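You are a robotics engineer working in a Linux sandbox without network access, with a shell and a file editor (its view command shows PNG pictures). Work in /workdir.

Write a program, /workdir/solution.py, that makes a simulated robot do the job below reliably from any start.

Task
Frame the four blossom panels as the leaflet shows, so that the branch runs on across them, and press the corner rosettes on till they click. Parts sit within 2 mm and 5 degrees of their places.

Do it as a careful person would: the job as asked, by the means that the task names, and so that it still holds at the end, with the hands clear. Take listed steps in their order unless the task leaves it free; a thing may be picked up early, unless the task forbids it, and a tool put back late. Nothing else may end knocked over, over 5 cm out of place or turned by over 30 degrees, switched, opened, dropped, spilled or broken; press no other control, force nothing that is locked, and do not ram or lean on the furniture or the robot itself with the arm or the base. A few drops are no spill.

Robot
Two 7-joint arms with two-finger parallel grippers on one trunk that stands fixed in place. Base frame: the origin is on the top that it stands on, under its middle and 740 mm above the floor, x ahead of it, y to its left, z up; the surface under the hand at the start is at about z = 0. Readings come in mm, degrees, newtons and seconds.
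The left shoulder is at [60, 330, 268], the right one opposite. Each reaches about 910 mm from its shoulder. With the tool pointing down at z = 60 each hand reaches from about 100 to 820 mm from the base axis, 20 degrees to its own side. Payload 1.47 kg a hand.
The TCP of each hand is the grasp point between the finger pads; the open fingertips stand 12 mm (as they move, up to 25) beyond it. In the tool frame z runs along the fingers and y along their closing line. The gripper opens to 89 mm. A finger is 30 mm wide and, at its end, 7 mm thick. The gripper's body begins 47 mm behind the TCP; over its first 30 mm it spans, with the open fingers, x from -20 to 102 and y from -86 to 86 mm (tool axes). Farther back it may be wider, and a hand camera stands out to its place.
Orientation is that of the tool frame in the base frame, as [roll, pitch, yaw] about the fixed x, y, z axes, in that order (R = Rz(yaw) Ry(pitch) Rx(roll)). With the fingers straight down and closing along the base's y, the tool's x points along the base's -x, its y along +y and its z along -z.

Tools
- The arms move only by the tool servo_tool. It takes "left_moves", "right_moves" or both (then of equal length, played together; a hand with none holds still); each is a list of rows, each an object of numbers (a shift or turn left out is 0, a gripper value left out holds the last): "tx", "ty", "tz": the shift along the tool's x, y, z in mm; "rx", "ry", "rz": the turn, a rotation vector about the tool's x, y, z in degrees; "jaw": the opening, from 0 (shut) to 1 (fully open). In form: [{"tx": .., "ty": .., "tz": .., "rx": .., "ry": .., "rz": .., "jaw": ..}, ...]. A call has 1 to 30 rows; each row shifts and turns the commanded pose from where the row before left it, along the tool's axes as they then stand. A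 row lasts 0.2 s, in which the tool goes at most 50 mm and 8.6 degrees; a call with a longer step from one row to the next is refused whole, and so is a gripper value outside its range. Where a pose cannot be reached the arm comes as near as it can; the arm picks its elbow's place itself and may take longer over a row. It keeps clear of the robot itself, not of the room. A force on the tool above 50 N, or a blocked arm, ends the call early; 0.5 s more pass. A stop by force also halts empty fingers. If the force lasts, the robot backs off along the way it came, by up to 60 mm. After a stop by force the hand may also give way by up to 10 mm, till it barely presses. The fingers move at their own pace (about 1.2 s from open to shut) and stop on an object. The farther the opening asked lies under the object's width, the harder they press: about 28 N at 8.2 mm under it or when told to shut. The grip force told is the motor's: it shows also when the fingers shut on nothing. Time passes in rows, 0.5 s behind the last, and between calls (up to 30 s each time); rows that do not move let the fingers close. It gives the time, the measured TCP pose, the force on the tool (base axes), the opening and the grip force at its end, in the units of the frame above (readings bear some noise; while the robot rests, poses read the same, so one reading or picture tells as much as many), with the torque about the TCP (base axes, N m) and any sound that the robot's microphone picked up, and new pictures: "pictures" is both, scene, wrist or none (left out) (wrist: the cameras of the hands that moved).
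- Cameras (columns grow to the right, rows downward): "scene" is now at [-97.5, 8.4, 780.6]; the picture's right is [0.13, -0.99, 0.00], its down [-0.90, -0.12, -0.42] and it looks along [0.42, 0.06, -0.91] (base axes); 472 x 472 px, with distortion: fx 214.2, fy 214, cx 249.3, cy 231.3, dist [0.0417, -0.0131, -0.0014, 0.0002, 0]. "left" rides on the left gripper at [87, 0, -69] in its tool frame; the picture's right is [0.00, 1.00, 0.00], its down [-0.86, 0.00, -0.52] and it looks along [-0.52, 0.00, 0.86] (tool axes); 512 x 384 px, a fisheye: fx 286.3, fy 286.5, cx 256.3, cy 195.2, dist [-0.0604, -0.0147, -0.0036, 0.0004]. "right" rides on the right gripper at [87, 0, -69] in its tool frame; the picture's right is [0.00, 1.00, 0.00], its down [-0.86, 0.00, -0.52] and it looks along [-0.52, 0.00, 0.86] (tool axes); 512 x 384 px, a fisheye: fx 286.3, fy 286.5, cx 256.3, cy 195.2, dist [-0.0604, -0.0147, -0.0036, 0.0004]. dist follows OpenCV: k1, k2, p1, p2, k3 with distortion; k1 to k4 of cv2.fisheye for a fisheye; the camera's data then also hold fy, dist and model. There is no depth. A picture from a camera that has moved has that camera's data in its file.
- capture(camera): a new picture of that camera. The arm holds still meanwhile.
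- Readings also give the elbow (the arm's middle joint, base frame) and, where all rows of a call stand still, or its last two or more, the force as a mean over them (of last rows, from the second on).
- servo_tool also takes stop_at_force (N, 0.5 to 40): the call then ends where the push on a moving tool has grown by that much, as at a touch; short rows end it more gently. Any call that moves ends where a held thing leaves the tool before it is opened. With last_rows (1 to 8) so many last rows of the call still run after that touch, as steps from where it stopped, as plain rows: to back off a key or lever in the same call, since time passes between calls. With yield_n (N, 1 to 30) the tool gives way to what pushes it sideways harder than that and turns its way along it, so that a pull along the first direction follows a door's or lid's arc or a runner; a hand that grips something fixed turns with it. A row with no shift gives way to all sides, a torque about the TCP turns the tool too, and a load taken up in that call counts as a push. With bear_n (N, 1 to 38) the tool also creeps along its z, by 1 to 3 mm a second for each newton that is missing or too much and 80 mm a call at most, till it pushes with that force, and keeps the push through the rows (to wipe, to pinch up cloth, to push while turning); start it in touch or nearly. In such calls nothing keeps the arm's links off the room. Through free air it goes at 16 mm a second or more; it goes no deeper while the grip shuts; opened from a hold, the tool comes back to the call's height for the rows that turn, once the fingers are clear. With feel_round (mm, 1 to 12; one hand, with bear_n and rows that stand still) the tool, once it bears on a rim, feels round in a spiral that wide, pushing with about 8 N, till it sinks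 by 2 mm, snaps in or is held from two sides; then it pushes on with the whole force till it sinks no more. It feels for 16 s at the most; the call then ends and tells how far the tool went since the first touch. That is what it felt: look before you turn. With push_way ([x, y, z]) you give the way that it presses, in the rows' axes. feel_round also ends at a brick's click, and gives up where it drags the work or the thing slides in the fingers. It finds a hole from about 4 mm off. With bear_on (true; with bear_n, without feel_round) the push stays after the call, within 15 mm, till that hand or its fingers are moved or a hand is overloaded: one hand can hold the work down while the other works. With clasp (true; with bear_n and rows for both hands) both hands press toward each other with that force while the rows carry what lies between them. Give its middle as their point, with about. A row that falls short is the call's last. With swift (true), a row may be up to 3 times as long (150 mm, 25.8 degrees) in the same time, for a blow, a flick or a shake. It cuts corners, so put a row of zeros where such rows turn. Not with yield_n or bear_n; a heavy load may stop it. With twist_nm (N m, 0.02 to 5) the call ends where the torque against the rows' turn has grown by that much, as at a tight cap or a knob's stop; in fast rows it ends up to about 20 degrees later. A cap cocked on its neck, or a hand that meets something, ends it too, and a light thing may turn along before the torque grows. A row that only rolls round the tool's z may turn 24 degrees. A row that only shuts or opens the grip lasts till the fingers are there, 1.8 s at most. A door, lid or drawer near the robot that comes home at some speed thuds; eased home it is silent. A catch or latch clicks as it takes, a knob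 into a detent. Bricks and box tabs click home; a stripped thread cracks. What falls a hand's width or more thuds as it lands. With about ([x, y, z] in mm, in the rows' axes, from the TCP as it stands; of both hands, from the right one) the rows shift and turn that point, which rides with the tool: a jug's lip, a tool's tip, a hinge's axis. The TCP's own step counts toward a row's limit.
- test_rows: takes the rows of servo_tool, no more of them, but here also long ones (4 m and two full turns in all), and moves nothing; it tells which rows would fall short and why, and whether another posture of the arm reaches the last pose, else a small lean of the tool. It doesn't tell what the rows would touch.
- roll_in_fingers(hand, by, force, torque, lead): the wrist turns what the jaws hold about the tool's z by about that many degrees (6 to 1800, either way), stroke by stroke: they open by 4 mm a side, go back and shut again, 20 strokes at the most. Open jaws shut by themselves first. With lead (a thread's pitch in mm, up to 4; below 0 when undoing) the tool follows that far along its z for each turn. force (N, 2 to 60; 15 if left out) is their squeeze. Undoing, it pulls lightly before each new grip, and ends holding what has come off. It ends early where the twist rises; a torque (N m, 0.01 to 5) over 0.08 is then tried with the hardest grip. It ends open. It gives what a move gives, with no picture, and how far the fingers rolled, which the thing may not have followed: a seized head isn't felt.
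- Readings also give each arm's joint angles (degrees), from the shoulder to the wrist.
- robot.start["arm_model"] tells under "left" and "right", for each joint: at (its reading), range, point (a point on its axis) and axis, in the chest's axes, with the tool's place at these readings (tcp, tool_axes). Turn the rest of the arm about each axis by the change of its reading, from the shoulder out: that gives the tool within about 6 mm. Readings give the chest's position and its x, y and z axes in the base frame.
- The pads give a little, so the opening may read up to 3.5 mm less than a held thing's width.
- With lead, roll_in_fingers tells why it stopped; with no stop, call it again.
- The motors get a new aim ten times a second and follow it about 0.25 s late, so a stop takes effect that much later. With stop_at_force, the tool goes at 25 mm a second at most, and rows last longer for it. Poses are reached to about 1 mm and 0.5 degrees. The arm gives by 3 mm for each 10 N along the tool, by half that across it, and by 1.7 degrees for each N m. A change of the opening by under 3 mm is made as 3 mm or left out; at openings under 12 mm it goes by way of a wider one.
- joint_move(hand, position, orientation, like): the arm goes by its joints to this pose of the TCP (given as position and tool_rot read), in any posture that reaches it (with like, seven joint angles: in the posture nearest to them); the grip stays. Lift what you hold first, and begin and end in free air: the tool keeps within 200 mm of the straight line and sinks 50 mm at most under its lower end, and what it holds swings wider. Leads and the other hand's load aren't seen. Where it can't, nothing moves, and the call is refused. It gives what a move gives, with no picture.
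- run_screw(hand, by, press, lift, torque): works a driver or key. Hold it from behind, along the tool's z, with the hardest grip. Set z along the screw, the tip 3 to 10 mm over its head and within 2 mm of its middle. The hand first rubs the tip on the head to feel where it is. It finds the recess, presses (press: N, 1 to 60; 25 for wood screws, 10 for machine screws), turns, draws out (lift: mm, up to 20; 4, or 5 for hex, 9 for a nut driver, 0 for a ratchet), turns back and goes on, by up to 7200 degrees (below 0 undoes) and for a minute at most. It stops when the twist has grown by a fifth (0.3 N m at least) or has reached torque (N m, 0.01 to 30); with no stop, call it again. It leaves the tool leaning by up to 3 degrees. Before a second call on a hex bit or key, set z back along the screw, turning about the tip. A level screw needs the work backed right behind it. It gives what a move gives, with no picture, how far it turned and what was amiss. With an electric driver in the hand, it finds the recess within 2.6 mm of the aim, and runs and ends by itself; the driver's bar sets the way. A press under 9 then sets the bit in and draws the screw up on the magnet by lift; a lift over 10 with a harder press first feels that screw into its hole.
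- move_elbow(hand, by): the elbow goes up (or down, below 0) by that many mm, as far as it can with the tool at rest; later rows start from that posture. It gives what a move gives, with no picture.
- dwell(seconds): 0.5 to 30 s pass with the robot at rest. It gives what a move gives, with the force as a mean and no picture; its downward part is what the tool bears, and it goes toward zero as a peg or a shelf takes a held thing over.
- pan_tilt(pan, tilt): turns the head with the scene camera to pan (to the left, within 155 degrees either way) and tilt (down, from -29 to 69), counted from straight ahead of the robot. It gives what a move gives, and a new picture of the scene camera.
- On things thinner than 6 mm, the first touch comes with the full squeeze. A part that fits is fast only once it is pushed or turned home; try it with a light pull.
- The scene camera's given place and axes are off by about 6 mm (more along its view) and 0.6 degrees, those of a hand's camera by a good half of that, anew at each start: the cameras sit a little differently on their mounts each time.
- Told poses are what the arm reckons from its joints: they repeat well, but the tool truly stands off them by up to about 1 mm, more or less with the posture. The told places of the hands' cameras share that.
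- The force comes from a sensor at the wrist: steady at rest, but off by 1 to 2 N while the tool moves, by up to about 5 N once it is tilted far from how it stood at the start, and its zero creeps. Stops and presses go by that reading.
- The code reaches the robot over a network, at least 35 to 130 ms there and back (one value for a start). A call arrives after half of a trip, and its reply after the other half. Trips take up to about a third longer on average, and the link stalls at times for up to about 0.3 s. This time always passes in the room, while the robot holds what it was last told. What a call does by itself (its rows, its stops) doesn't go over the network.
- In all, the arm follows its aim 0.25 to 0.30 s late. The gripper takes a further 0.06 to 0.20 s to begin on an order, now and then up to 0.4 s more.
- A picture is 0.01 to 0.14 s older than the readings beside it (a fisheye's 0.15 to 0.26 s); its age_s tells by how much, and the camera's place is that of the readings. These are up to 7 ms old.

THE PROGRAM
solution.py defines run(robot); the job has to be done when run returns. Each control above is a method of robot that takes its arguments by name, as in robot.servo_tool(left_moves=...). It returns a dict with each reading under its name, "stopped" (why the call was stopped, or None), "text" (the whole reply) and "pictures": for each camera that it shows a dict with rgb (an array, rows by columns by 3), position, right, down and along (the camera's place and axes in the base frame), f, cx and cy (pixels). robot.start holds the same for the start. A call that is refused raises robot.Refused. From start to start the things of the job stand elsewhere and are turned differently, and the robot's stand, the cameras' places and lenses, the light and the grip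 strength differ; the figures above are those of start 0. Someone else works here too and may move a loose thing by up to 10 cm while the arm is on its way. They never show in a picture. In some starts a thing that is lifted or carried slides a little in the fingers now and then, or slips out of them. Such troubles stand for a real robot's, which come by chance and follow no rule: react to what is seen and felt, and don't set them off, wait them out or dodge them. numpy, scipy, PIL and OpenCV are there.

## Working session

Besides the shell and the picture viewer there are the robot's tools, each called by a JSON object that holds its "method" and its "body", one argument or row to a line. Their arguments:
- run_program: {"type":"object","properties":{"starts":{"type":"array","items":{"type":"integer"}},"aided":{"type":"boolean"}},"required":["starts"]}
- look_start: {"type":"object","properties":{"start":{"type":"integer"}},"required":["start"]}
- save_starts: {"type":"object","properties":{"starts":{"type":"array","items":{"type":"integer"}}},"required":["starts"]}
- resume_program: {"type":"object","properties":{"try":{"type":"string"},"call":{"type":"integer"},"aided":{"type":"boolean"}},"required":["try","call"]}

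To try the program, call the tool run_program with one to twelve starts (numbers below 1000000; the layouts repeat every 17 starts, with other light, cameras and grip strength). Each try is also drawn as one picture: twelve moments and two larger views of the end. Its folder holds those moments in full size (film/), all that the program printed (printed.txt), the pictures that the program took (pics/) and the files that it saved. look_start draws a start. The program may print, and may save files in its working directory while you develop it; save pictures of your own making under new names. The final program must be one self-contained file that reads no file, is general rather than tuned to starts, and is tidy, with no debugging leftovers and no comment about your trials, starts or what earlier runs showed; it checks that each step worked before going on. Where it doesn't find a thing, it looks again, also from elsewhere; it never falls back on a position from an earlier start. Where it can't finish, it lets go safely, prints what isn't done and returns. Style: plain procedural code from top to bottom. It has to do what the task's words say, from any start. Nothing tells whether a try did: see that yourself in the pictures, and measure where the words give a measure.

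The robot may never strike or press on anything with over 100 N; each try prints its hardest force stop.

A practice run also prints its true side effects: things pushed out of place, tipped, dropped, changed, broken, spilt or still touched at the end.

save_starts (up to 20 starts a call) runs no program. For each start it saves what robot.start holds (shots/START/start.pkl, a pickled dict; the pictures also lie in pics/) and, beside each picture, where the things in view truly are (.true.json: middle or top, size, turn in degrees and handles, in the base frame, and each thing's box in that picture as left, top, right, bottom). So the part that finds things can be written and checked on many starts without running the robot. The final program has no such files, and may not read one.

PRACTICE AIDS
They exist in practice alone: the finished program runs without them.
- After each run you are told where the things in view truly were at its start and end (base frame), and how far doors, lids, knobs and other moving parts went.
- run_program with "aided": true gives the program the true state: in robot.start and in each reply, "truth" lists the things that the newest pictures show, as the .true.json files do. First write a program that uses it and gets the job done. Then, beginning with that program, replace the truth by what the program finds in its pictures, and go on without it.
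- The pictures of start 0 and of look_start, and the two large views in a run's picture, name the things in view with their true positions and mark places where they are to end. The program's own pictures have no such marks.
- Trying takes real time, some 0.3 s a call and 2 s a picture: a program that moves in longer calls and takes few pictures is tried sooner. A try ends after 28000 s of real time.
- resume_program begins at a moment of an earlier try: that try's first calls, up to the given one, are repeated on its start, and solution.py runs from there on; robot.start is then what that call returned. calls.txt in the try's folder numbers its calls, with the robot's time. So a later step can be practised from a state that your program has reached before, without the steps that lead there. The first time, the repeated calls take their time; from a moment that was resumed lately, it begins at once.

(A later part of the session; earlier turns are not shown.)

```bash
cd /workdir && ls && wc -l src/* && cat src/a_base.py src/b_cam.py
```

```text
build.sh
dev
pics
runs
shots
solution.py
src
start0
  144 src/a_base.py
   77 src/b_cam.py
  344 src/c_fit.py
  330 src/d_arm.py
  179 src/e_plan.py
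  339 src/f_job.py
   35 src/t_survey.py
   56 src/z_dev.py
 1504 total
"""Frames the four blossom panels: panels, long mouldings, short mouldings, rosettes.

Lengths are in mm and angles in degrees. A pose is a 4 x 4 matrix. A part's own frame has its
origin in the middle of its underside and x along its length.
"""
from contextlib import suppress
from itertools import product
from types import SimpleNamespace

import cv2
import numpy as np
from numpy.linalg import inv, norm
from scipy.ndimage import gaussian_filter1d, map_coordinates
from scipy.spatial.transform import Rotation

HANDS = ("left", "right")
OTHER = {"left": "right", "right": "left"}
OUTWARD = {"left": 1, "right": -1}

# What the program knows at present: the last readings, the arms and the things on the table.
now = SimpleNamespace()


class Trouble(Exception):
    """A step did not work out."""


# ---------------------------------------------------------------- poses and solids

def pose(x=0.0, y=0.0, z=0.0, yaw=0.0, pitch=0.0, roll=0.0):
    matrix = np.eye(4)
    matrix[:3, :3] = Rotation.from_euler("xyz", [roll, pitch, yaw], degrees=True).as_matrix()
    matrix[:3, 3] = x, y, z
    return matrix


def from_step(step):
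    """The pose for a shift and a rotation vector."""
    matrix = np.eye(4)
    matrix[:3, :3] = cv2.Rodrigues(np.radians(step[3:6]))[0]
    matrix[:3, 3] = step[:3]
    return matrix


def step_between(start, end):
    """Shift and rotation vector from one pose to another, in the axes of the first."""
    change = inv(start) @ end
    return np.r_[change[:3, 3], Rotation.from_matrix(change[:3, :3]).as_rotvec(degrees=True)]


def carried(frame, points):
    return np.asarray(points, float) @ frame[:3, :3].T + frame[:3, 3]


def raised(frame, by):
    return pose(z=by) @ frame


def yaw_of(frame):
    return np.degrees(np.arctan2(frame[1, 0], frame[0, 0]))


def wrapped(angle):
    return (angle + 180) % 360 - 180


def unit(vectors):
    return vectors / (norm(vectors, axis=-1, keepdims=True) + 1e-12)


def prism(outline, low, high):
    """An upright convex prism, as ten planes (outward normal and offset), some of them repeated."""
    outline = np.asarray(outline, float)
    along = unit(np.roll(outline, -1, 0) - outline)
    normals = np.c_[along[:, 1], -along[:, 0]]
    sides = np.c_[normals, np.zeros(len(outline)), -(normals * outline).sum(1)]
    return np.resize(np.vstack([sides, [0, 0, 1, -high], [0, 0, -1, low]]), (10, 4))


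def oblong(x0, x1, y0, y1):
    (x0, x1), (y0, y1) = sorted((x0, x1)), sorted((y0, y1))
    return [(x0, y0), (x1, y0), (x1, y1), (x0, y1)]


def octagon(radius, x=0.0, y=0.0):
    """An octagon with flats toward x and y; the radius is that of its corners."""
    angles = np.radians(np.arange(22.5, 360, 45))
    return np.c_[x + radius * np.cos(angles), y + radius * np.sin(angles)]


def solids_at(frame, prisms):
    return np.array([prism(*shape) for shape in prisms]) @ inv(frame)


def distance_to(solids, points):
    """Roughly how far each point is from the nearest solid; never more than it truly is."""
    return (np.tensordot(points, solids[..., :3], (-1, -1)) + solids[..., 3]).max(-1).min(-1)


def ray_lengths(solids, eye, rays):
    """How far each ray goes till it meets each solid (infinite where it misses)."""
    rate = np.tensordot(rays, solids[..., :3], (-1, -1)) + 1e-12
    reach = -(solids[..., :3] @ eye + solids[..., 3]) / rate
    enter = np.where(rate < 0, reach, 0).max(-1)
    leave = np.where(rate > 0, reach, np.inf).min(-1)
    return np.where(enter < leave, enter, np.inf)


# ---------------------------------------------------------------- the kit

POCKET = (46.6, 140.6)
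POCKET_X = (-93, -31, 31, 93)
POCKET_FLOOR, BOARD_TOP, FRAME_TOP, PEG_TOP, ROSETTE_TOP = 9, 12, 32, 40, 47
PEG_X, PEG_Y = 134, 88
CORNERS = list(product((-PEG_X, PEG_X), (-PEG_Y, PEG_Y)))

# The leaflet's picture: the panels from left to right, with the middles of their blossoms.
BLOSSOMS = {
    "white": [(54, -12), (15.5, 3)],
    "pink": [(33, -8), (0.5, 10), (-58, -8)],
    "red": [(62, 8), (44, -10), (-19, 7), (-44, -10)],
    "blue": [(39, 9), (-7, -8), (-27, 11), (-48, -8), (-67, 8)],
}

# Each kind of thing as prisms (outline, low, high), and its length and width.
PRISMS = {
    "panel": [(oblong(-70, 70, -23, 23), 0, 15.7)],
    "long": [(oblong(-121.5, 121.5, -12, 12), 0, 17.7)]
            + [(oblong(s * 121, s * 146, -12, 12), 0, 10) for s in (-1, 1)],
    "short": [(oblong(-76, 76, -12, 12), 0, 17.7)]
             + [(oblong(s * 75.5, s * 100, -12, 12), 10, 20) for s in (-1, 1)],
    "rosette": [(octagon(13.4), 0, 8), (octagon(11.3), 7.5, 11), (octagon(5), 10, 14.5)],
    "board": [(oblong(-146, 146, -100, 100), 0, POCKET_FLOOR)]
             + [(oblong(-146, 146, s * 71.5, s * 100), 8, BOARD_TOP) for s in (-1, 1)]
             + [(oblong(s * 117.5, s * 146, -99, 99), 8, BOARD_TOP) for s in (-1, 1)]
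             + [(oblong(x - 6.5, x + 6.5, -99, 99), 8, BOARD_TOP) for x in (-62, 0, 62)],
}
PEGS = [(octagon(4.5, x, y), BOARD_TOP, PEG_TOP) for x, y in CORNERS]
SIZE = {"panel": (140, 46), "long": (292, 24), "short": (200, 24), "rosette": (24, 24),
        "board": (292, 200), "leaflet": (420, 193)}
LEAFLET_HEIGHT = 265

# The parts in the leaflet's order, and how many there are of each.
COUNT = {"panel": 4, "long": 2, "short": 2, "rosette": 4}


# ---------------------------------------------------------------- cameras

CAMERA_MOUNT = pose(87, 0, -69, yaw=90, roll=-31.17)


def project(lens, camera, points):
    """The pixels at which a camera sees these points, and whether they are well inside its picture."""
    local = (points - camera[:3, 3]) @ camera[:3, :3]
    sideways = norm(local[..., :2], axis=-1) + 1e-9
    angle = np.arctan2(sideways, local[..., 2])
    if lens["model"] == "fisheye":
        radius = angle * np.polyval([*lens["dist"][3::-1], 1], angle ** 2)
    else:
        slope = np.tan(np.minimum(angle, 1.0))
        radius = slope * np.polyval([lens["dist"][4], lens["dist"][1], lens["dist"][0], 1], slope ** 2)
    pixels = local[..., :2] * (radius / sideways)[..., None] * [lens["f"], lens["fy"]] + [lens["cx"], lens["cy"]]
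    size = np.array(lens["rgb"].shape[1::-1])
    return pixels, (angle < 0.98) & (pixels > 4).all(-1) & (pixels < size - 5).all(-1)


def sample(image, pixels):
    """An image's channels at these pixels."""
    at = [pixels[..., 1], pixels[..., 0]]
    return np.stack([map_coordinates(channel, at, float, order=1, mode="nearest") for channel in np.moveaxis(image, 2, 0)], -1)


def tint_of(rgb):
    """Red and blue against green, as logarithms: a shadow leaves them much as they are."""
    logs = np.log(rgb + 6)
    return logs[..., [0, 2]] - logs[..., [1]]


def smoothed(lens):
    return cv2.GaussianBlur(lens["rgb"].astype(np.float32), (0, 0), 0.7)


def table_tint(tint):
    greenish = (tint < -0.04).all(-1)
    return np.median(tint[greenish], axis=0)


def colours(tint, table):
    """Which pixels are gold and which are the table's green."""
    red, blue = np.moveaxis(tint - table, -1, 0)
    return (red > 0.2) & (blue < -0.22), (abs(red) < 0.14) & (abs(blue) < 0.2)


def look(hand):
    """A picture from a hand's camera, taken at rest, with the pose of the tool."""
    servo(hand, [{}], pictures="wrist")
    lens = now.read["pictures"][hand]
    tint = tint_of(smoothed(lens))
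    if now.arms[hand].table_tint is None:
        now.arms[hand].table_tint = table_tint(tint)
    return SimpleNamespace(hand=hand, lens=lens, tool=tool_pose(hand), gap=finger_gap(hand), tint=tint)


def camera_of(view):
    return view.tool @ now.arms[view.hand].mount


def find_table(lens):
    """The table's top in a picture of the scene camera: its pose (y toward the wall) and size."""
    camera = np.eye(4)
    camera[:3] = np.transpose([lens[key] for key in ("right", "down", "along", "position")])
    x, y = np.meshgrid(np.arange(-700, 1300, 5.0), np.arange(-1300, 1300, 5.0))
    pixels, seen = project(lens, camera, np.dstack([x, y, 0 * x]))
    tint = tint_of(smoothed(lens))
    green = colours(tint, table_tint(tint))[1] & (tint[..., 0] < -0.02)
    top = cv2.remap(green.astype(np.uint8), pixels.astype(np.float32), None, cv2.INTER_NEAREST) & seen
    count, labels, stats, _ = cv2.connectedComponentsWithStats(cv2.morphologyEx(top, cv2.MORPH_OPEN, np.ones((5, 5))))
    top = np.isin(labels, [i for i in range(1, count) if stats[i, cv2.CC_STAT_AREA] > 400])
    centre, size, yaw = cv2.minAreaRect(np.c_[x[top], y[top]].astype(np.float32))
    yaw = (yaw + 90 * (size[0] < size[1])) % 180 - 180
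    return pose(*centre, yaw=yaw), (max(size), min(size))
```

```bash
cd /workdir && cat src/c_fit.py
```

```text
# ---------------------------------------------------------------- fitting outlines to pictures

# How far a pose may be from the guess: along x, y, z (mm) and about them (degrees).
ON_TABLE = np.array([10, 10, 0.7, 0.3, 0.2, 5])
GROUND = [(oblong(-3000, 3000, -3000, 3000), -100, -8)]
BOARD_NEARBY = np.array([4, 4, 0.3, 0.1, 0.1, 1.5])
# The tint of the board's dark grey against that of the table's green.
BOARD_TINT = (0.29, 0.16)


def edges_of(outline, low, high, upright=True):
    """Points on a prism's edges, each with the edge's direction and the normals of its two faces."""
    corners = np.c_[outline, np.zeros(len(outline))]
    sides = np.roll(corners, -1, 0) - corners
    up = np.array([0, 0, 1.0])
    normals = unit(np.cross(sides, up))
    edges = []
    for corner, side, normal, before in zip(corners, sides, normals, np.roll(normals, 1, 0)):
        count = int(np.clip(np.sqrt(norm(side)) * 2, 3, 28))
        for share in np.linspace(0, 1, count + 2)[1:-1]:
            edges += [(corner + share * side + z * up, unit(side), normal, face)
                      for z, face in ((low, -up), (high, up))]
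        if upright:
            edges += [(corner + z * up, up, normal, before) for z in np.linspace(low, high, 5)[1:-1]]
    return edges


EDGES = {kind: np.array([edge for shape in shapes for edge in edges_of(*shape)])
         for kind, shapes in PRISMS.items()}
EDGES["rosette"] = np.array([edge for shape in PRISMS["rosette"][:2] for edge in edges_of(*shape)])
EDGES["board"] = np.array(edges_of(oblong(-146, 146, -100, 100), 0, BOARD_TOP) + [
    edge for x in POCKET_X for edge in edges_of(
        oblong(x - POCKET[0] / 2, x + POCKET[0] / 2, -POCKET[1] / 2, POCKET[1] / 2)[::-1],
        POCKET_FLOOR, BOARD_TOP, upright=False)])


def thing(kind, frame, name=None):
    return SimpleNamespace(kind=kind, name=name or kind, pose=frame, seat=None)


def put_board(frame):
    """Notes where the board is, and with it what is seated on it."""
    now.board.pose = frame
    for part in now.parts:
        if part.seat is not None:
            part.pose = frame @ part.seat


def finger_solids(view):
    """The fingers and their linkage, as they stand in a picture."""
    inner, shapes = view.gap / 2 - 0.5, []
    for side in (-1, 1):
        shapes += [(oblong(-16, 16, side * inner, side * (inner + 9.5)), 0, finger_length(view.gap) + 1),
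                   (oblong(-17, 17, side * inner, side * (inner + 18)), -38, 8),
                   (oblong(-24, 24, side * inner, side * 95), -90, -22)]
    return solids_at(view.tool, shapes + [(oblong(-60, 38, -55, 55), -130, -48)])


def is_sunk(item):
    """A panel in its pocket shows by its bright top face alone; all else by its colour's outline."""
    return item.kind == "panel" and item.seat is not None


def visible_edges(view, item):
    """Which edge points of a thing lie on its outline in this view, with the table or board behind.

    Also gives these points, the edge's direction, the way outward and whether the table is behind."""
    eye = camera_of(view)[:3, 3]
    points = carried(item.pose, EDGES[item.kind][:, 0])
    along, one_face, other_face = np.moveaxis(EDGES[item.kind][:, 1:] @ item.pose[:3, :3].T, 1, 0)
    rays = points - eye
    chosen = other_face[:, 2] > 0.9 if is_sunk(item) else (rays * one_face).sum(1) * (rays * other_face).sum(1) < 0
    chosen &= project(view.lens, camera_of(view), points)[1]
    outward = unit(np.cross(along, rays))
    outward *= np.sign((outward * (one_face + other_face * (not is_sunk(item)))).sum(1))[:, None]
    groups = [solids_at(item.pose, PRISMS[item.kind]), solids_at(np.eye(4), GROUND),
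              solids_at(now.board.pose, PRISMS["board"]), solids_at(now.board.pose, PEGS), finger_solids(view), now.tall]
    groups += [solids_at(part.pose, PRISMS[part.kind]) for part in now.parts if part is not item]
    owner = np.repeat(np.arange(len(groups)), [len(group) for group in groups])
    inside, *outside = (owner[ray_lengths(np.vstack(groups), eye, unit(rays[chosen]) + aside * outward[chosen]).argmin(1)]
                        for aside in (-0.008, 0.002, 0.012))
    backdrop = (0, 1) if item.kind == "board" else (0, 2) if is_sunk(item) else (1, 2)
    clear = (inside == 0) & np.isin(outside, backdrop).all(0)
    chosen[chosen] = clear
    return chosen, points[chosen], along[chosen], outward[chosen], outside[1][clear] == 1


def edge_marks(view, item, reach):
    """Looks across a thing's outline, `reach` pixels either way, for where its colour ends."""
    chosen, points, along, outward, on_green = visible_edges(view, item)
    pixels, ahead, beside = (project(view.lens, camera_of(view), points + d)[0] for d in (0, along, outward))
    tangent = unit(ahead - pixels)
    normal = tangent[:, ::-1] * [1, -1]
    normal *= np.sign((normal * (beside - pixels)).sum(1))[:, None]
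    steps = np.arange(-reach - 3.5, reach + 3.6, 0.25)
    at = pixels[:, None] + steps[:, None] * normal[:, None]
    profile = np.mean([sample(view.lens["rgb"], at + aside * tangent[:, None]) for aside in (-2, -1, 0, 1, 2)], axis=0)
    backdrop = now.arms[view.hand].table_tint + np.outer(~on_green, BOARD_TINT)
    shade = np.tanh(norm(tint_of(profile) - backdrop[:, None], axis=2) / 0.35)
    if is_sunk(item):
        shade = np.sqrt(profile) @ (0.1, 0.1, 0)
    elif item.kind in ("panel", "board"):
        shade[~on_green] = np.log(profile[~on_green] + 12) @ ((1, 0, -1) if item.kind == "panel" else (0, -1, 0))
    fall = -4 * gaussian_filter1d(shade, 3, axis=1, order=1, mode="nearest")
    peak = (fall * (1 - 0.4 * (steps / steps[-1]) ** 2))[:, 12:-12].argmax(1) + 12
    rows = np.arange(len(peak))
    found, middle = fall[rows, peak] > 0.05, peak

    # The edge lies where the colour is half way from that inside to that outside.
    for _ in range(2):
        centre = np.clip(np.round(middle).astype(int), 12, len(steps) - 13)
        window = profile[rows[:, None], centre[:, None] + np.arange(-12, 13)]
        window -= window[:, -4:].mean(1, keepdims=True)
        contrast = window[:, :4].mean(1, keepdims=True)
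        inside = np.clip((window * contrast).sum(2) / ((contrast ** 2).sum(2) + 1e-6), 0, 1)
        middle = np.clip(centre + 17 * (inside[:, 4:-4].mean(1) - 0.5), peak - 7, peak + 7)
    shift = steps[0] + middle / 4
    return SimpleNamespace(
        view=view, points=points, pixels=pixels + shift[:, None] * normal, normal=normal, shift=shift,
        found=found & (abs(shift) < reach), lengthwise=abs(EDGES[item.kind][chosen, 1, 0]) > 0.7)


def misfit(marks, camera, motion):
    """How many pixels the outline, moved by `motion`, is off the marks."""
    pixels = project(marks.view.lens, camera, carried(motion, marks.points))[0]
    return ((pixels - marks.pixels) * marks.normal).sum(1)[marks.found]


def best_step(residuals, guess, spread, scale):
    """The step with the least residuals, outliers aside, that stays near the guess."""
    step = np.zeros(len(spread))
    errors = residuals(step)
    slopes = np.transpose([(residuals(d) - errors) / 0.01 for d in 0.01 * np.eye(len(spread))])
    for factor in (4, 3, 2, 1.5, 1, 1, 1):
        weights = 1 / (1 + ((errors + slopes @ step) / (factor * scale)) ** 2)
        normal = slopes.T * weights @ slopes + np.diag(spread ** -2.0)
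        step = np.linalg.solve(normal, guess * spread ** -2.0 - slopes.T * weights @ errors)
    return step


def fit(item, views, spread, reach=8, axes=None):
    """Moves a thing, and what is seated on it, till its outline lies on the pictures' edges.

    The spread holds in the thing's own frame, or in `axes` if that is given. Returns the share of
    the outline that then lies on an edge, along the thing or across it, whichever is less."""
    members = [item] + [part for part in now.parts if item is now.board and part.seat is not None]
    guess = item.pose if axes is None else axes
    pivot = inv(item.pose) @ guess
    for search in [reach] * 2 + [r for r in (8, 4) if r < reach] + [3, 2]:
        marks = [edge_marks(view, member, search) for view in views for member in members]
        frame = item.pose @ pivot

        def residuals(step):
            motion = frame @ from_step(step) @ inv(frame)
            return np.concatenate([misfit(m, camera_of(m.view), motion) for m in marks])

        step = best_step(residuals, step_between(frame, guess), spread, 0.2 + search / 8)
        item.pose = frame @ from_step(step) @ inv(pivot)
        if item is now.board:
            put_board(item.pose)
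    marks = [edge_marks(view, member, 3) for view in views for member in members]
    good = np.concatenate([m.found & (abs(m.shift) < 2) for m in marks])
    lengthwise = np.concatenate([m.lengthwise for m in marks])
    groups = [good] if item.kind == "rosette" else [good[lengthwise], good[~lengthwise]]
    return min(group.sum() / max(len(group), 4) for group in groups)


def calibrate(views):
    """Finds how the cameras truly sit on the hands, from views of the board as it lies still."""
    spread = np.r_[ON_TABLE * [1, 1, 0.3, 0.1, 0.1, 1], np.tile([1.5, 1.5, 1.5, 0.3, 0.3, 0.3], 2)]
    level = pose(*now.board.pose[:2, 3], yaw=yaw_of(now.board.pose))
    for search in (8, 8, 4, 2, 2):
        marks = [edge_marks(view, now.board, search) for view in views]
        frames = [now.board.pose] + [now.arms[hand].mount for hand in HANDS]

        def stepped(step):
            return [frame @ from_step(part) for frame, part in zip(frames, step.reshape(3, 6))]

        def residuals(step):
            board, *mounts = stepped(step)
            return np.concatenate([misfit(m, m.view.tool @ mounts[HANDS.index(m.view.hand)], board @ inv(frames[0]))
                                   for m in marks])

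        guess = np.concatenate([step_between(*pair) for pair in zip(frames, (level, CAMERA_MOUNT, CAMERA_MOUNT))])
        now.board.pose, now.arms["left"].mount, now.arms["right"].mount = stepped(
            best_step(residuals, guess, spread, 0.4 + search / 8))


# ---------------------------------------------------------------- finding things on the table

CELL = 2.5


def table_maps(views):
    """The table from straight above: the cells' places and how gold and how green each one is."""
    x, y = np.meshgrid(*(np.arange(-size / 2 - 20, size / 2 + 20, CELL) for size in now.table_size))
    cells = carried(now.table, np.dstack([x, y, 0 * x + 10]))
    gold_sum, green_sum, total = 0, 0, 1e-6
    for view in views:
        eye = camera_of(view)[:3, 3]
        pixels, seen = project(view.lens, camera_of(view), cells)
        if now.leaflet is not None:
            seen[seen] = ray_lengths(now.leaflet, eye, cells[seen] - eye)[:, 0] > 1
        tint = cv2.remap(view.tint, pixels.astype(np.float32), None, cv2.INTER_LINEAR)
        gold, green = colours(tint, now.arms[view.hand].table_tint)
        weight = seen * unit(eye - cells)[..., 2] ** 6
        gold_sum, green_sum = gold_sum + weight * gold, green_sum + weight * green
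        total = total + weight * np.where(gold | green, 1, 0.1)
    on_top = (abs(x) < now.table_size[0] / 2) & (abs(y) < now.table_size[1] / 2)
    return cells, np.float32(on_top * gold_sum / total), np.float32(green_sum / total)


def oblong_scores(image, kind, angles):
    """For each cell, how well a lone oblong of this kind matches the map there, and at which angle."""
    length, width = SIZE[kind]
    span = np.arange(-np.ceil((np.hypot(length, width) / 2 + 20) / CELL), 0)
    span = np.r_[span, 0, -span[::-1]] * CELL
    x, y = np.meshgrid(span, span)
    best, best_angle = np.full(image.shape, -9.0), np.zeros(image.shape)
    for angle in angles:
        cos, sin = np.cos(np.radians(angle)), np.sin(np.radians(angle))
        past_end, past_side = abs(x * cos + y * sin) - length / 2, abs(y * cos - x * sin) - width / 2
        inside = (past_end < 0) & (past_side < 0)
        rim = inside & (np.maximum(past_end, past_side) > -12)
        ends = (past_side < 0) & (abs(past_end - 7) < 5)
        sides = (past_end < 0) & (abs(past_side - 7) < 5)
        kernel = sum(weight * zone / zone.sum() for weight, zone in zip((0.5, 0.5, -0.5, -0.5), (inside, rim, ends, sides)))
        score = cv2.filter2D(image, -1, np.float32(kernel), borderType=cv2.BORDER_REPLICATE)
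        best_angle[score > best] = angle
        best = np.maximum(best, score)
    return best, best_angle


def covered(cells, item, margin):
    """Which cells lie under a thing or within a margin of it."""
    local = carried(inv(item.pose), cells)[..., :2]
    return (abs(local) < np.array(SIZE[item.kind]) / 2 + margin).all(-1)


def find_oblongs(cells, image, kind, angles, count, least):
    """The best matches for a kind of thing in a map, best first."""
    score, angle = oblong_scores(image, kind, angles)
    found = []
    while len(found) < count and score.max() > least:
        at = np.unravel_index(score.argmax(), score.shape)
        found.append(thing(kind, pose(*cells[at][:2], yaw=yaw_of(now.table) + angle[at])))
        score[covered(cells, found[-1], SIZE[kind][1] / 2 - 2)] = -9
    return found


def blossom_matches(panel, views):
    """How like each of the leaflet's panels this one looks: {(name, turn): correlation}."""
    spots = np.array([(x, y, 17) for x in range(-68, 69, 2) for y in range(-20, 21, 2)], float)
    points, matches = carried(panel.pose, spots), dict.fromkeys(product(BLOSSOMS, (0, 180)), 0.0)
    for view in views:
        eye = camera_of(view)[:3, 3]
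        pixels, seen = project(view.lens, camera_of(view), points)
        seen &= ray_lengths(np.vstack([finger_solids(view), now.tall]), eye, points - eye).min(1) > 1
        if seen.mean() < 0.3:
            continue
        blueness = sample(view.tint, pixels[seen])[:, 1]
        for name, turn in matches:
            middles = np.cos(np.radians(turn)) * np.array(BLOSSOMS[name])
            petals = norm(spots[seen, None, :2] - middles, axis=2).min(1) < 10
            matches[name, turn] += unit(petals - petals.mean()) @ unit(blueness - blueness.mean()) / len(views)
    return matches


def name_panel(panel, views):
    """Names a panel by its blossoms and turns its frame the way the leaflet has it."""
    matches = blossom_matches(panel, views)
    panel.name, turn = max(matches, key=matches.get)
    panel.pose = panel.pose @ pose(yaw=turn)
    return matches[panel.name, turn]


def views_of(item, views, count):
    """The views that show a thing best."""
    middle = item.pose[:3, 3]

    def merit(view):
        return visible_edges(view, item)[0].sum() / norm(camera_of(view)[:3, 3] - middle) ** 2

    near = [view for view in views if project(view.lens, camera_of(view), middle)[1]]
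    return sorted(near, key=merit, reverse=True)[:count]


def fit_loose(part, views, reach):
    """Fits a part that lies on the table; for a rosette it tries several turns of its corners."""
    if part.kind != "rosette":
        return fit(part, views, ON_TABLE, reach)
    results, guess = [], part.pose
    for turn in (0, 15, -15):
        part.pose = guess @ pose(yaw=turn)
        quality = fit(part, views, ON_TABLE * [1, 1, 1, 1, 1, 10], reach)
        shifts = np.concatenate([edge_marks(view, part, 2).shift for view in views])
        results.append((np.sum(np.exp(-(shifts / 0.7) ** 2)) / max(len(shifts), 8), quality, part.pose))
    _, quality, found = max(results, key=lambda result: result[0])
    part.pose = found @ pose(yaw=45 * round(wrapped(yaw_of(guess) - yaw_of(found)) / 45))
    return quality


def find_board(views):
    """Finds the board and the leaflet."""
    cells, _, green = table_maps(views)
    boards = find_oblongs(cells, 1 - green, "board", range(0, 180, 2), 1, 0.4)
    if not boards:
        raise Trouble("the board is not to be seen")
    if now.leaflet is None:
        green[covered(cells, boards[0], 8)] = 1
        leaflets = find_oblongs(cells, 1 - green, "leaflet", range(-30, 31), 1, 0.35)
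        if not leaflets:
            raise Trouble("the leaflet is not to be seen")
        now.leaflet = leaflet_solid(leaflets[0].pose)
        now.tall = np.vstack([now.tall, now.leaflet])
    upward = now.table[:3, 1] if now.board is None else now.board.pose[:3, 1]
    now.board = boards[0]
    now.parts = [part for part in now.parts if part.seat is not None]
    put_board(now.board.pose @ pose(yaw=180 * (now.board.pose[:3, 1] @ upward < 0)))
    fit(now.board, views_of(now.board, views, 3), ON_TABLE)


def find_parts(views):
    """Lists the parts that lie loose."""
    cells, gold, _ = table_maps(views)
    now.parts = [part for part in now.parts if part.seat is not None]
    for kind in ("long", "panel", "short", "rosette"):
        for part in now.parts:
            gold[covered(cells, part, 4)] = 0
        missing = COUNT[kind] - len(seated(kind))
        if missing:
            now.parts += find_oblongs(cells, gold, kind, [0] if kind == "rosette" else range(0, 180, 2), missing, 0.45)
    for part in now.parts:
        best = views_of(part, views, 3)
        if part.seat is None and best:
            fit_loose(part, best[:2], 6)
            if part.kind == "panel":
                name_panel(part, best)


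def seated(kind):
    return [part for part in now.parts if part.kind == kind and part.seat is not None]
```

```bash
cd /workdir && cat src/d_arm.py
```

```text
# ---------------------------------------------------------------- the arms and the room round them

FINGERS_DOWN = pose(roll=180)
SURVEY_HEIGHT = 330
POST = [(octagon(46), 0, 55), (oblong(-30, 70, -29, 29), 55, 108)]


def finger_length(gap):
    """How far the fingertips stand beyond the TCP at this opening."""
    return np.interp(gap, [0, 24, 36, 46.5, 67, 89], [24.4, 25.2, 24.6, 23.3, 19.5, 12.3])


def hand_balls(gap):
    """Balls (x, y, z, radius) in the tool frame that fill out the hand."""
    balls = [(0, 0, -132, 54), (0, 0, -180, 48), (0, 0, -235, 50), (90, 0, -72, 27), (58, 0, -98, 28)]
    for side in (-1, 1):
        balls += [(x, side * (gap / 2 + 4), finger_length(gap) - 7, 7) for x in (-9, 9)]
        balls += [(0, side * (gap / 2 + 6), -15, 17), (0, side * (35 + 0.35 * gap), -60, 20), (0, side * 18, -64, 22)]
        balls += [(x, side * 26, -94, 26) for x in (-15, 15)]
    return np.array(balls, float)


def load_balls(kind, grip):
    """Balls in the tool frame that fill out a part held with this grip."""
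    length, width = SIZE[kind]
    along = np.linspace(10 - length / 2, length / 2 - 10, length // 20 + 1)
    centres = carried(grip, [(x, y, 10) for x in along for y in {12 - width / 2, width / 2 - 12}])
    return np.c_[centres, np.full(len(centres), 15)]


def set_up_arm(hand):
    model = now.robot.start["arm_model"][hand]
    chest = np.array(now.read["chest position"], float)
    points, axes = np.array(model["point"]) + chest, unit(np.array(model["axis"], float))
    twists = np.zeros((7, 4, 4))
    twists[:, :3, :3] = np.cross(np.eye(3), axes[:, None])
    twists[:, :3, 3] = np.cross(points, axes)
    home = np.eye(4)
    home[:3, :3] = Rotation.from_matrix(np.array(model["tool_axes"]).T).as_matrix()
    home[:3, 3] = model["tcp"] + chest
    return SimpleNamespace(
        points=points, axes=axes, twists=twists, home=home, zero=np.array(model["at"]),
        limits=np.array(model["range"]), foot=points[0, :2], aim=tool_pose(hand),
        mount=CAMERA_MOUNT, table_tint=None, parked=False, load=None, grip=None, tried=[])


def arm_at(hand, joints):
    """The tool's pose and the joints' points and axes at these joint angles."""
    arm = now.arms[hand]
    turn = np.radians(joints - arm.zero)[:, None, None]
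    frames = np.eye(4) + np.sin(turn) * arm.twists + (1 - np.cos(turn)) * (arm.twists @ arm.twists)
    for i in range(1, 7):
        frames[i] = frames[i - 1] @ frames[i]
    points = np.einsum("nij,nj->ni", frames[:, :3, :3], arm.points) + frames[:, :3, 3]
    return frames[6] @ arm.home, points, np.einsum("nij,nj->ni", frames[:, :3, :3], arm.axes)


def joints_along(hand, joints, path, spare=0, free=np.ones(7)):
    """The angles with which the free joints would follow a path, or None where they could not."""
    limits, track = now.arms[hand].limits, []
    for goal in path:
        for _ in range(8):
            tool, points, axes = arm_at(hand, joints)
            turn = cv2.Rodrigues(goal[:3, :3] @ tool[:3, :3].T)[0].ravel()
            error = np.r_[(goal[:3, 3] - tool[:3, 3]) / 300, turn]
            if norm(error) < 0.004:
                break
            rates = np.c_[np.cross(axes, tool[:3, 3] - points) / 300, axes] * free[:, None]
            joints = joints + np.degrees(rates @ np.linalg.solve(rates.T @ rates + 1e-3 * np.eye(6), error))
        else:
            return None
        stretched = joints[3] < 25 + spare
        if stretched or min((joints - limits[:, 0]).min(), (limits[:, 1] - joints).min()) < 3 + spare:
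            return None
        track.append(joints)
    return track


def link_balls(hand, joints):
    """Balls in the base frame that fill out the arm from above the shoulder to the wrist."""
    shoulder, elbow, wrist, flange = arm_at(hand, joints)[1][[1, 3, 5, 6]]
    centres = [shoulder + (elbow - shoulder) * s for s in (0.7, 1)]
    centres += [elbow + (wrist - elbow) * s for s in (0.2, 0.4, 0.6, 0.8, 1)] + [flange]
    return np.c_[centres, [60, 80, 80, 70, 60, 60, 60, 50]]


def balls_at(frame, balls):
    return np.c_[carried(frame, balls[:, :3]), balls[:, 3]]


def room_solids():
    """The walls round the table and the robot's own stand."""
    x, y = np.array(now.table_size) / 2
    walls = [oblong(-3000, 3000, y, 3000)] + [oblong(s * (x + 250), s * 3000, -3000, 3000) for s in (-1, 1)]
    solids = [solids_at(now.table, [(wall, -1000, 2000) for wall in walls]), solids_at(np.eye(4), POST),
              solids_at(pose(4, pitch=-7.5), [(octagon(28), 100, 900)])]
    solids += [solids_at(pose(*arm.foot), [(octagon(68), 0, 13), (octagon(51), 0, 320)]) for arm in now.arms.values()]
    return np.vstack(solids)


def leaflet_solid(frame):
    length, depth = SIZE["leaflet"]
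    gable = [(-depth / 2, 0), (depth / 2, 0), (4, LEAFLET_HEIGHT), (-4, LEAFLET_HEIGHT)]
    return solids_at(frame @ pose(yaw=90, roll=90), [(gable, -length / 2, length / 2)])


def clearance(hand, path, balls, track=None, other_arm=True):
    """The least gap on a path to the tall things; given the joints' track, also to the other arm."""
    own = np.vstack([balls_at(tool, balls) for tool in path] + [link_balls(hand, joints) for joints in track or []])
    gaps = distance_to(now.tall, own[:, :3])
    if track and other_arm:
        other = OTHER[hand]
        theirs = np.vstack([link_balls(other, joint_angles(other)), balls_at(tool_pose(other), hand_balls(89)),
                            [*now.arms[other].foot, 268, 100]])
        gaps = np.minimum(gaps, (norm(own[:, None, :3] - theirs[:, :3], axis=2) - theirs[:, 3]).min(1))
    return (gaps - own[:, 3]).min()


def to_polar(hand, tool):
    """A tool pose as seen from the arm's foot: radius, bearing, height, wrist turn, pitch, roll."""
    x, y = tool[:2, 3] - now.arms[hand].foot
    bearing = np.degrees(np.arctan2(y, x))
    roll, pitch, yaw = Rotation.from_matrix((tool @ FINGERS_DOWN)[:3, :3]).as_euler("xyz", degrees=True)
    return np.array([np.hypot(x, y), bearing, tool[2, 3], wrapped(yaw - bearing), pitch, roll])


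def from_polar(hand, polar):
    radius, bearing, height, turn, pitch, roll = polar
    x, y = now.arms[hand].foot + radius * np.array([np.cos(np.radians(bearing)), np.sin(np.radians(bearing))])
    return pose(x, y, height, bearing + turn, pitch, roll) @ FINGERS_DOWN


def line(start, end, stride=35):
    """The poses on the straight way to `end`, one for each row."""
    step = step_between(start, end)
    count = int(max(norm(step[:3]) / stride, norm(step[3:]) / 7)) + 1
    return [start @ from_step(step * i / count) for i in range(1, count + 1)]


def arc(hand, start, end):
    """The poses on the way round the arm's foot between two polar poses, one for each row."""
    radius, bearing, height, turn, pitch, roll = end - start
    length = norm([radius, np.radians(bearing) * max(start[0], end[0]), height])
    count = int(max(length / 40, (np.hypot(bearing + turn, pitch) + abs(roll)) / 8)) + 1
    return [from_polar(hand, start + (end - start) * i / count) for i in range(1, count + 1)]


def upright(hand, tool):
    """The joint angles for a tool pose with the elbow straight up; None where there are none."""
    _, bearing, _, turn, _, _ = to_polar(hand, tool)
    joints = np.array([-OUTWARD[hand] * bearing, 0, 0, 130, 0, 50, OUTWARD[hand] * np.clip(turn, -160, 160)])
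    track = joints_along(hand, joints, line(arm_at(hand, joints)[0], tool, 60), free=np.arange(7) != 2)
    return track and track[-1]


def lifted(polar, height):
    """A polar pose raised toward this height, as far as the arm's length allows."""
    ceiling = np.sqrt(max(675 ** 2 - polar[0] ** 2, 0))
    return np.r_[polar[:2], max(polar[2], min(height, ceiling)), polar[3:]]


def ways(hand, joints, start, end):
    """Ways from one pose to another, the plainest first. Each is a list of legs: up, across, down."""
    first, last = to_polar(hand, start), to_polar(hand, end)
    wrist = OUTWARD[hand] * joints[6]
    first[3] = wrist + wrapped(first[3] - wrist)
    middle = (first[1] + last[1]) / 2
    turning_places = [None] + [(radius, bearing) for radius in (420, 320, 510, 245)
                               for bearing in (middle, first[1], last[1])]
    for place, least in product(turning_places, (0, 200, 380)):
        height = max(first[2], last[2], least)
        up, down = lifted(first, height), lifted(last, height)
        stops = [up, down]
        if place is not None:
            stops[1:1] = [np.r_[place, height, stop[3:]] for stop in (up, down)]
        across = [tool for a, b in zip(stops, stops[1:]) for tool in arc(hand, a, b)]
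        rise = [arc(hand, first, up)] if up[2] > first[2] + 1 else []
        fall = [arc(hand, down, last)] if down[2] > last[2] + 1 else []
        yield rise + [across] + fall


def find_way(hand, joints, start, end, balls, spare=0):
    """The first way that is free and in reach, with the joint angles at its end; else None.

    With `spare`, it keeps that many more mm from obstacles and degrees from the joints' limits."""
    if clearance(hand, [end], balls) < 1 + spare:
        return None
    margin = min(16, clearance(hand, [start, end], balls) - 6) + spare
    link_margin = min(margin, min(2, clearance(hand, [start], balls, [joints]) - 6) + spare)
    tries = 0
    for legs in ways(hand, joints, start, end):
        path = sum(legs, [])
        if clearance(hand, path, balls) < margin:
            continue
        track = joints_along(hand, joints, path, spare)
        if track is not None and clearance(hand, path, balls, track) >= link_margin:
            return legs, track[-1]
        tries += 1
        if tries == (9 if spare else 25):
            break
    return None


# ---------------------------------------------------------------- moving

def tool_pose(hand):
    roll, pitch, yaw = now.read[hand + "_tool_rot"]
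    return pose(*now.read[hand + "_position"], yaw, pitch, roll)


def joint_angles(hand):
    return np.array(now.read[hand + "_joint angles"], float)


def finger_gap(hand):
    return now.read[hand + "_finger_gap"]


def rows_for(start, path):
    names = ("tx", "ty", "tz", "rx", "ry", "rz")
    return [dict(zip(names, step_between(a, b).tolist())) for a, b in zip([start] + path, path)]


def servo(hand, rows, **options):
    now.read = now.robot.servo_tool(**{hand + "_moves": rows}, **options)


def in_reach(hand, legs):
    """Asks the robot whether it could follow these legs."""
    stride = -(-sum(map(len, legs)) // (30 - len(legs)))
    path = [tool for leg in legs for tool in leg[::-stride][::-1]]
    rows = rows_for(now.arms[hand].aim, path)
    return "fall short" not in now.robot.test_rows(**{hand + "_moves": rows})["text"]


def follow(hand, path):
    """Moves the tool through free air along these poses."""
    arm = now.arms[hand]
    arm.parked = False
    for i in range(0, len(path), 30):
        piece = path[i:i + 30]
        servo(hand, rows_for(arm.aim, piece))
        arm.aim = tool_pose(hand) if now.read["stopped"] else piece[-1]
        if now.read["stopped"]:
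            raise Trouble(now.read["stopped"])


def move(hand, goal, stride=35):
    follow(hand, line(now.arms[hand].aim, goal, stride))


def lower(hand, by, force):
    """Lowers the tool gently till it has gone this far or meets this force. Tells which it was."""
    arm = now.arms[hand]
    start = arm.aim
    servo(hand, rows_for(start, line(start, raised(start, -by), max(1.5, by / 29))), stop_at_force=force)
    stopped = now.read["stopped"]
    arm.aim = raised(start, tool_pose(hand)[2, 3] - start[2, 3] if stopped else -by)
    if stopped and "as was asked" not in stopped:
        raise Trouble(stopped)
    return bool(stopped)


def rise_to(hand, height):
    arm = now.arms[hand]
    if height > arm.aim[2, 3]:
        move(hand, raised(arm.aim, height - arm.aim[2, 3]), 15 if arm.load else 35)


def own_balls(hand):
    arm = now.arms[hand]
    balls = hand_balls(finger_gap(hand))
    return balls if arm.load is None else np.vstack([balls, load_balls(arm.load.kind, arm.grip)])


def travel(hand, goal):
    """Takes the tool to a pose round whatever is in the way. Tells whether it got there."""
    arm = now.arms[hand]
    way = find_way(hand, joint_angles(hand), arm.aim, goal, own_balls(hand))
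    if way is None or not in_reach(hand, way[0]):
        return False
    for leg in way[0]:
        follow(hand, leg)
    miss = step_between(arm.aim, tool_pose(hand))
    arm.aim = arm.aim @ from_step(0.3 * miss)
    return norm(miss[:3]) < 10


def set_gap(hand, gap):
    servo(hand, [{"jaw": float(np.clip(gap / 89, 0, 1))}])


def straighten(hand):
    """Undoes the twist that builds up in the upper arm, so that the elbow is up and no joint runs out."""
    if abs(joint_angles(hand)[2]) < 20:
        return
    for lift in (0, 40, 90):
        aim = raised(now.arms[hand].aim, lift)
        rise, goal = joints_along(hand, joint_angles(hand), line(now.arms[hand].aim, aim)), upright(hand, aim)
        if rise is None or goal is None or abs(goal[6] - rise[-1][6]) > 120:
            return
        track = list(np.linspace(rise[-1], goal, 12))
        path = [arm_at(hand, between)[0] for between in track]
        if clearance(hand, path, own_balls(hand), track) > 8 and min(tool[2, 3] for tool in path) > 95:
            rise_to(hand, aim[2, 3])
            turn = Rotation.from_matrix(aim[:3, :3]).as_euler("xyz", degrees=True)
            with suppress(now.robot.Refused):
                now.read = now.robot.joint_move(
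                    hand=hand, position=aim[:3, 3].tolist(), orientation=turn.tolist(), like=goal.tolist())
            return


def roam(hand, goal):
    """Travels with an empty hand, and untwists the arm at both ends of the way."""
    straighten(hand)
    arrived = travel(hand, goal)
    straighten(hand)
    return arrived


def park(hand):
    """Folds an arm up on its own side, out of the other's way."""
    if now.arms[hand].parked:
        return
    for bearing, radius in ((70, 270), (40, 260), (15, 260), (0, 260), (-20, 260)):
        if roam(hand, from_polar(hand, [radius, OUTWARD[hand] * bearing, SURVEY_HEIGHT, 0, 0, 0])):
            now.arms[hand].parked = True
            return
```

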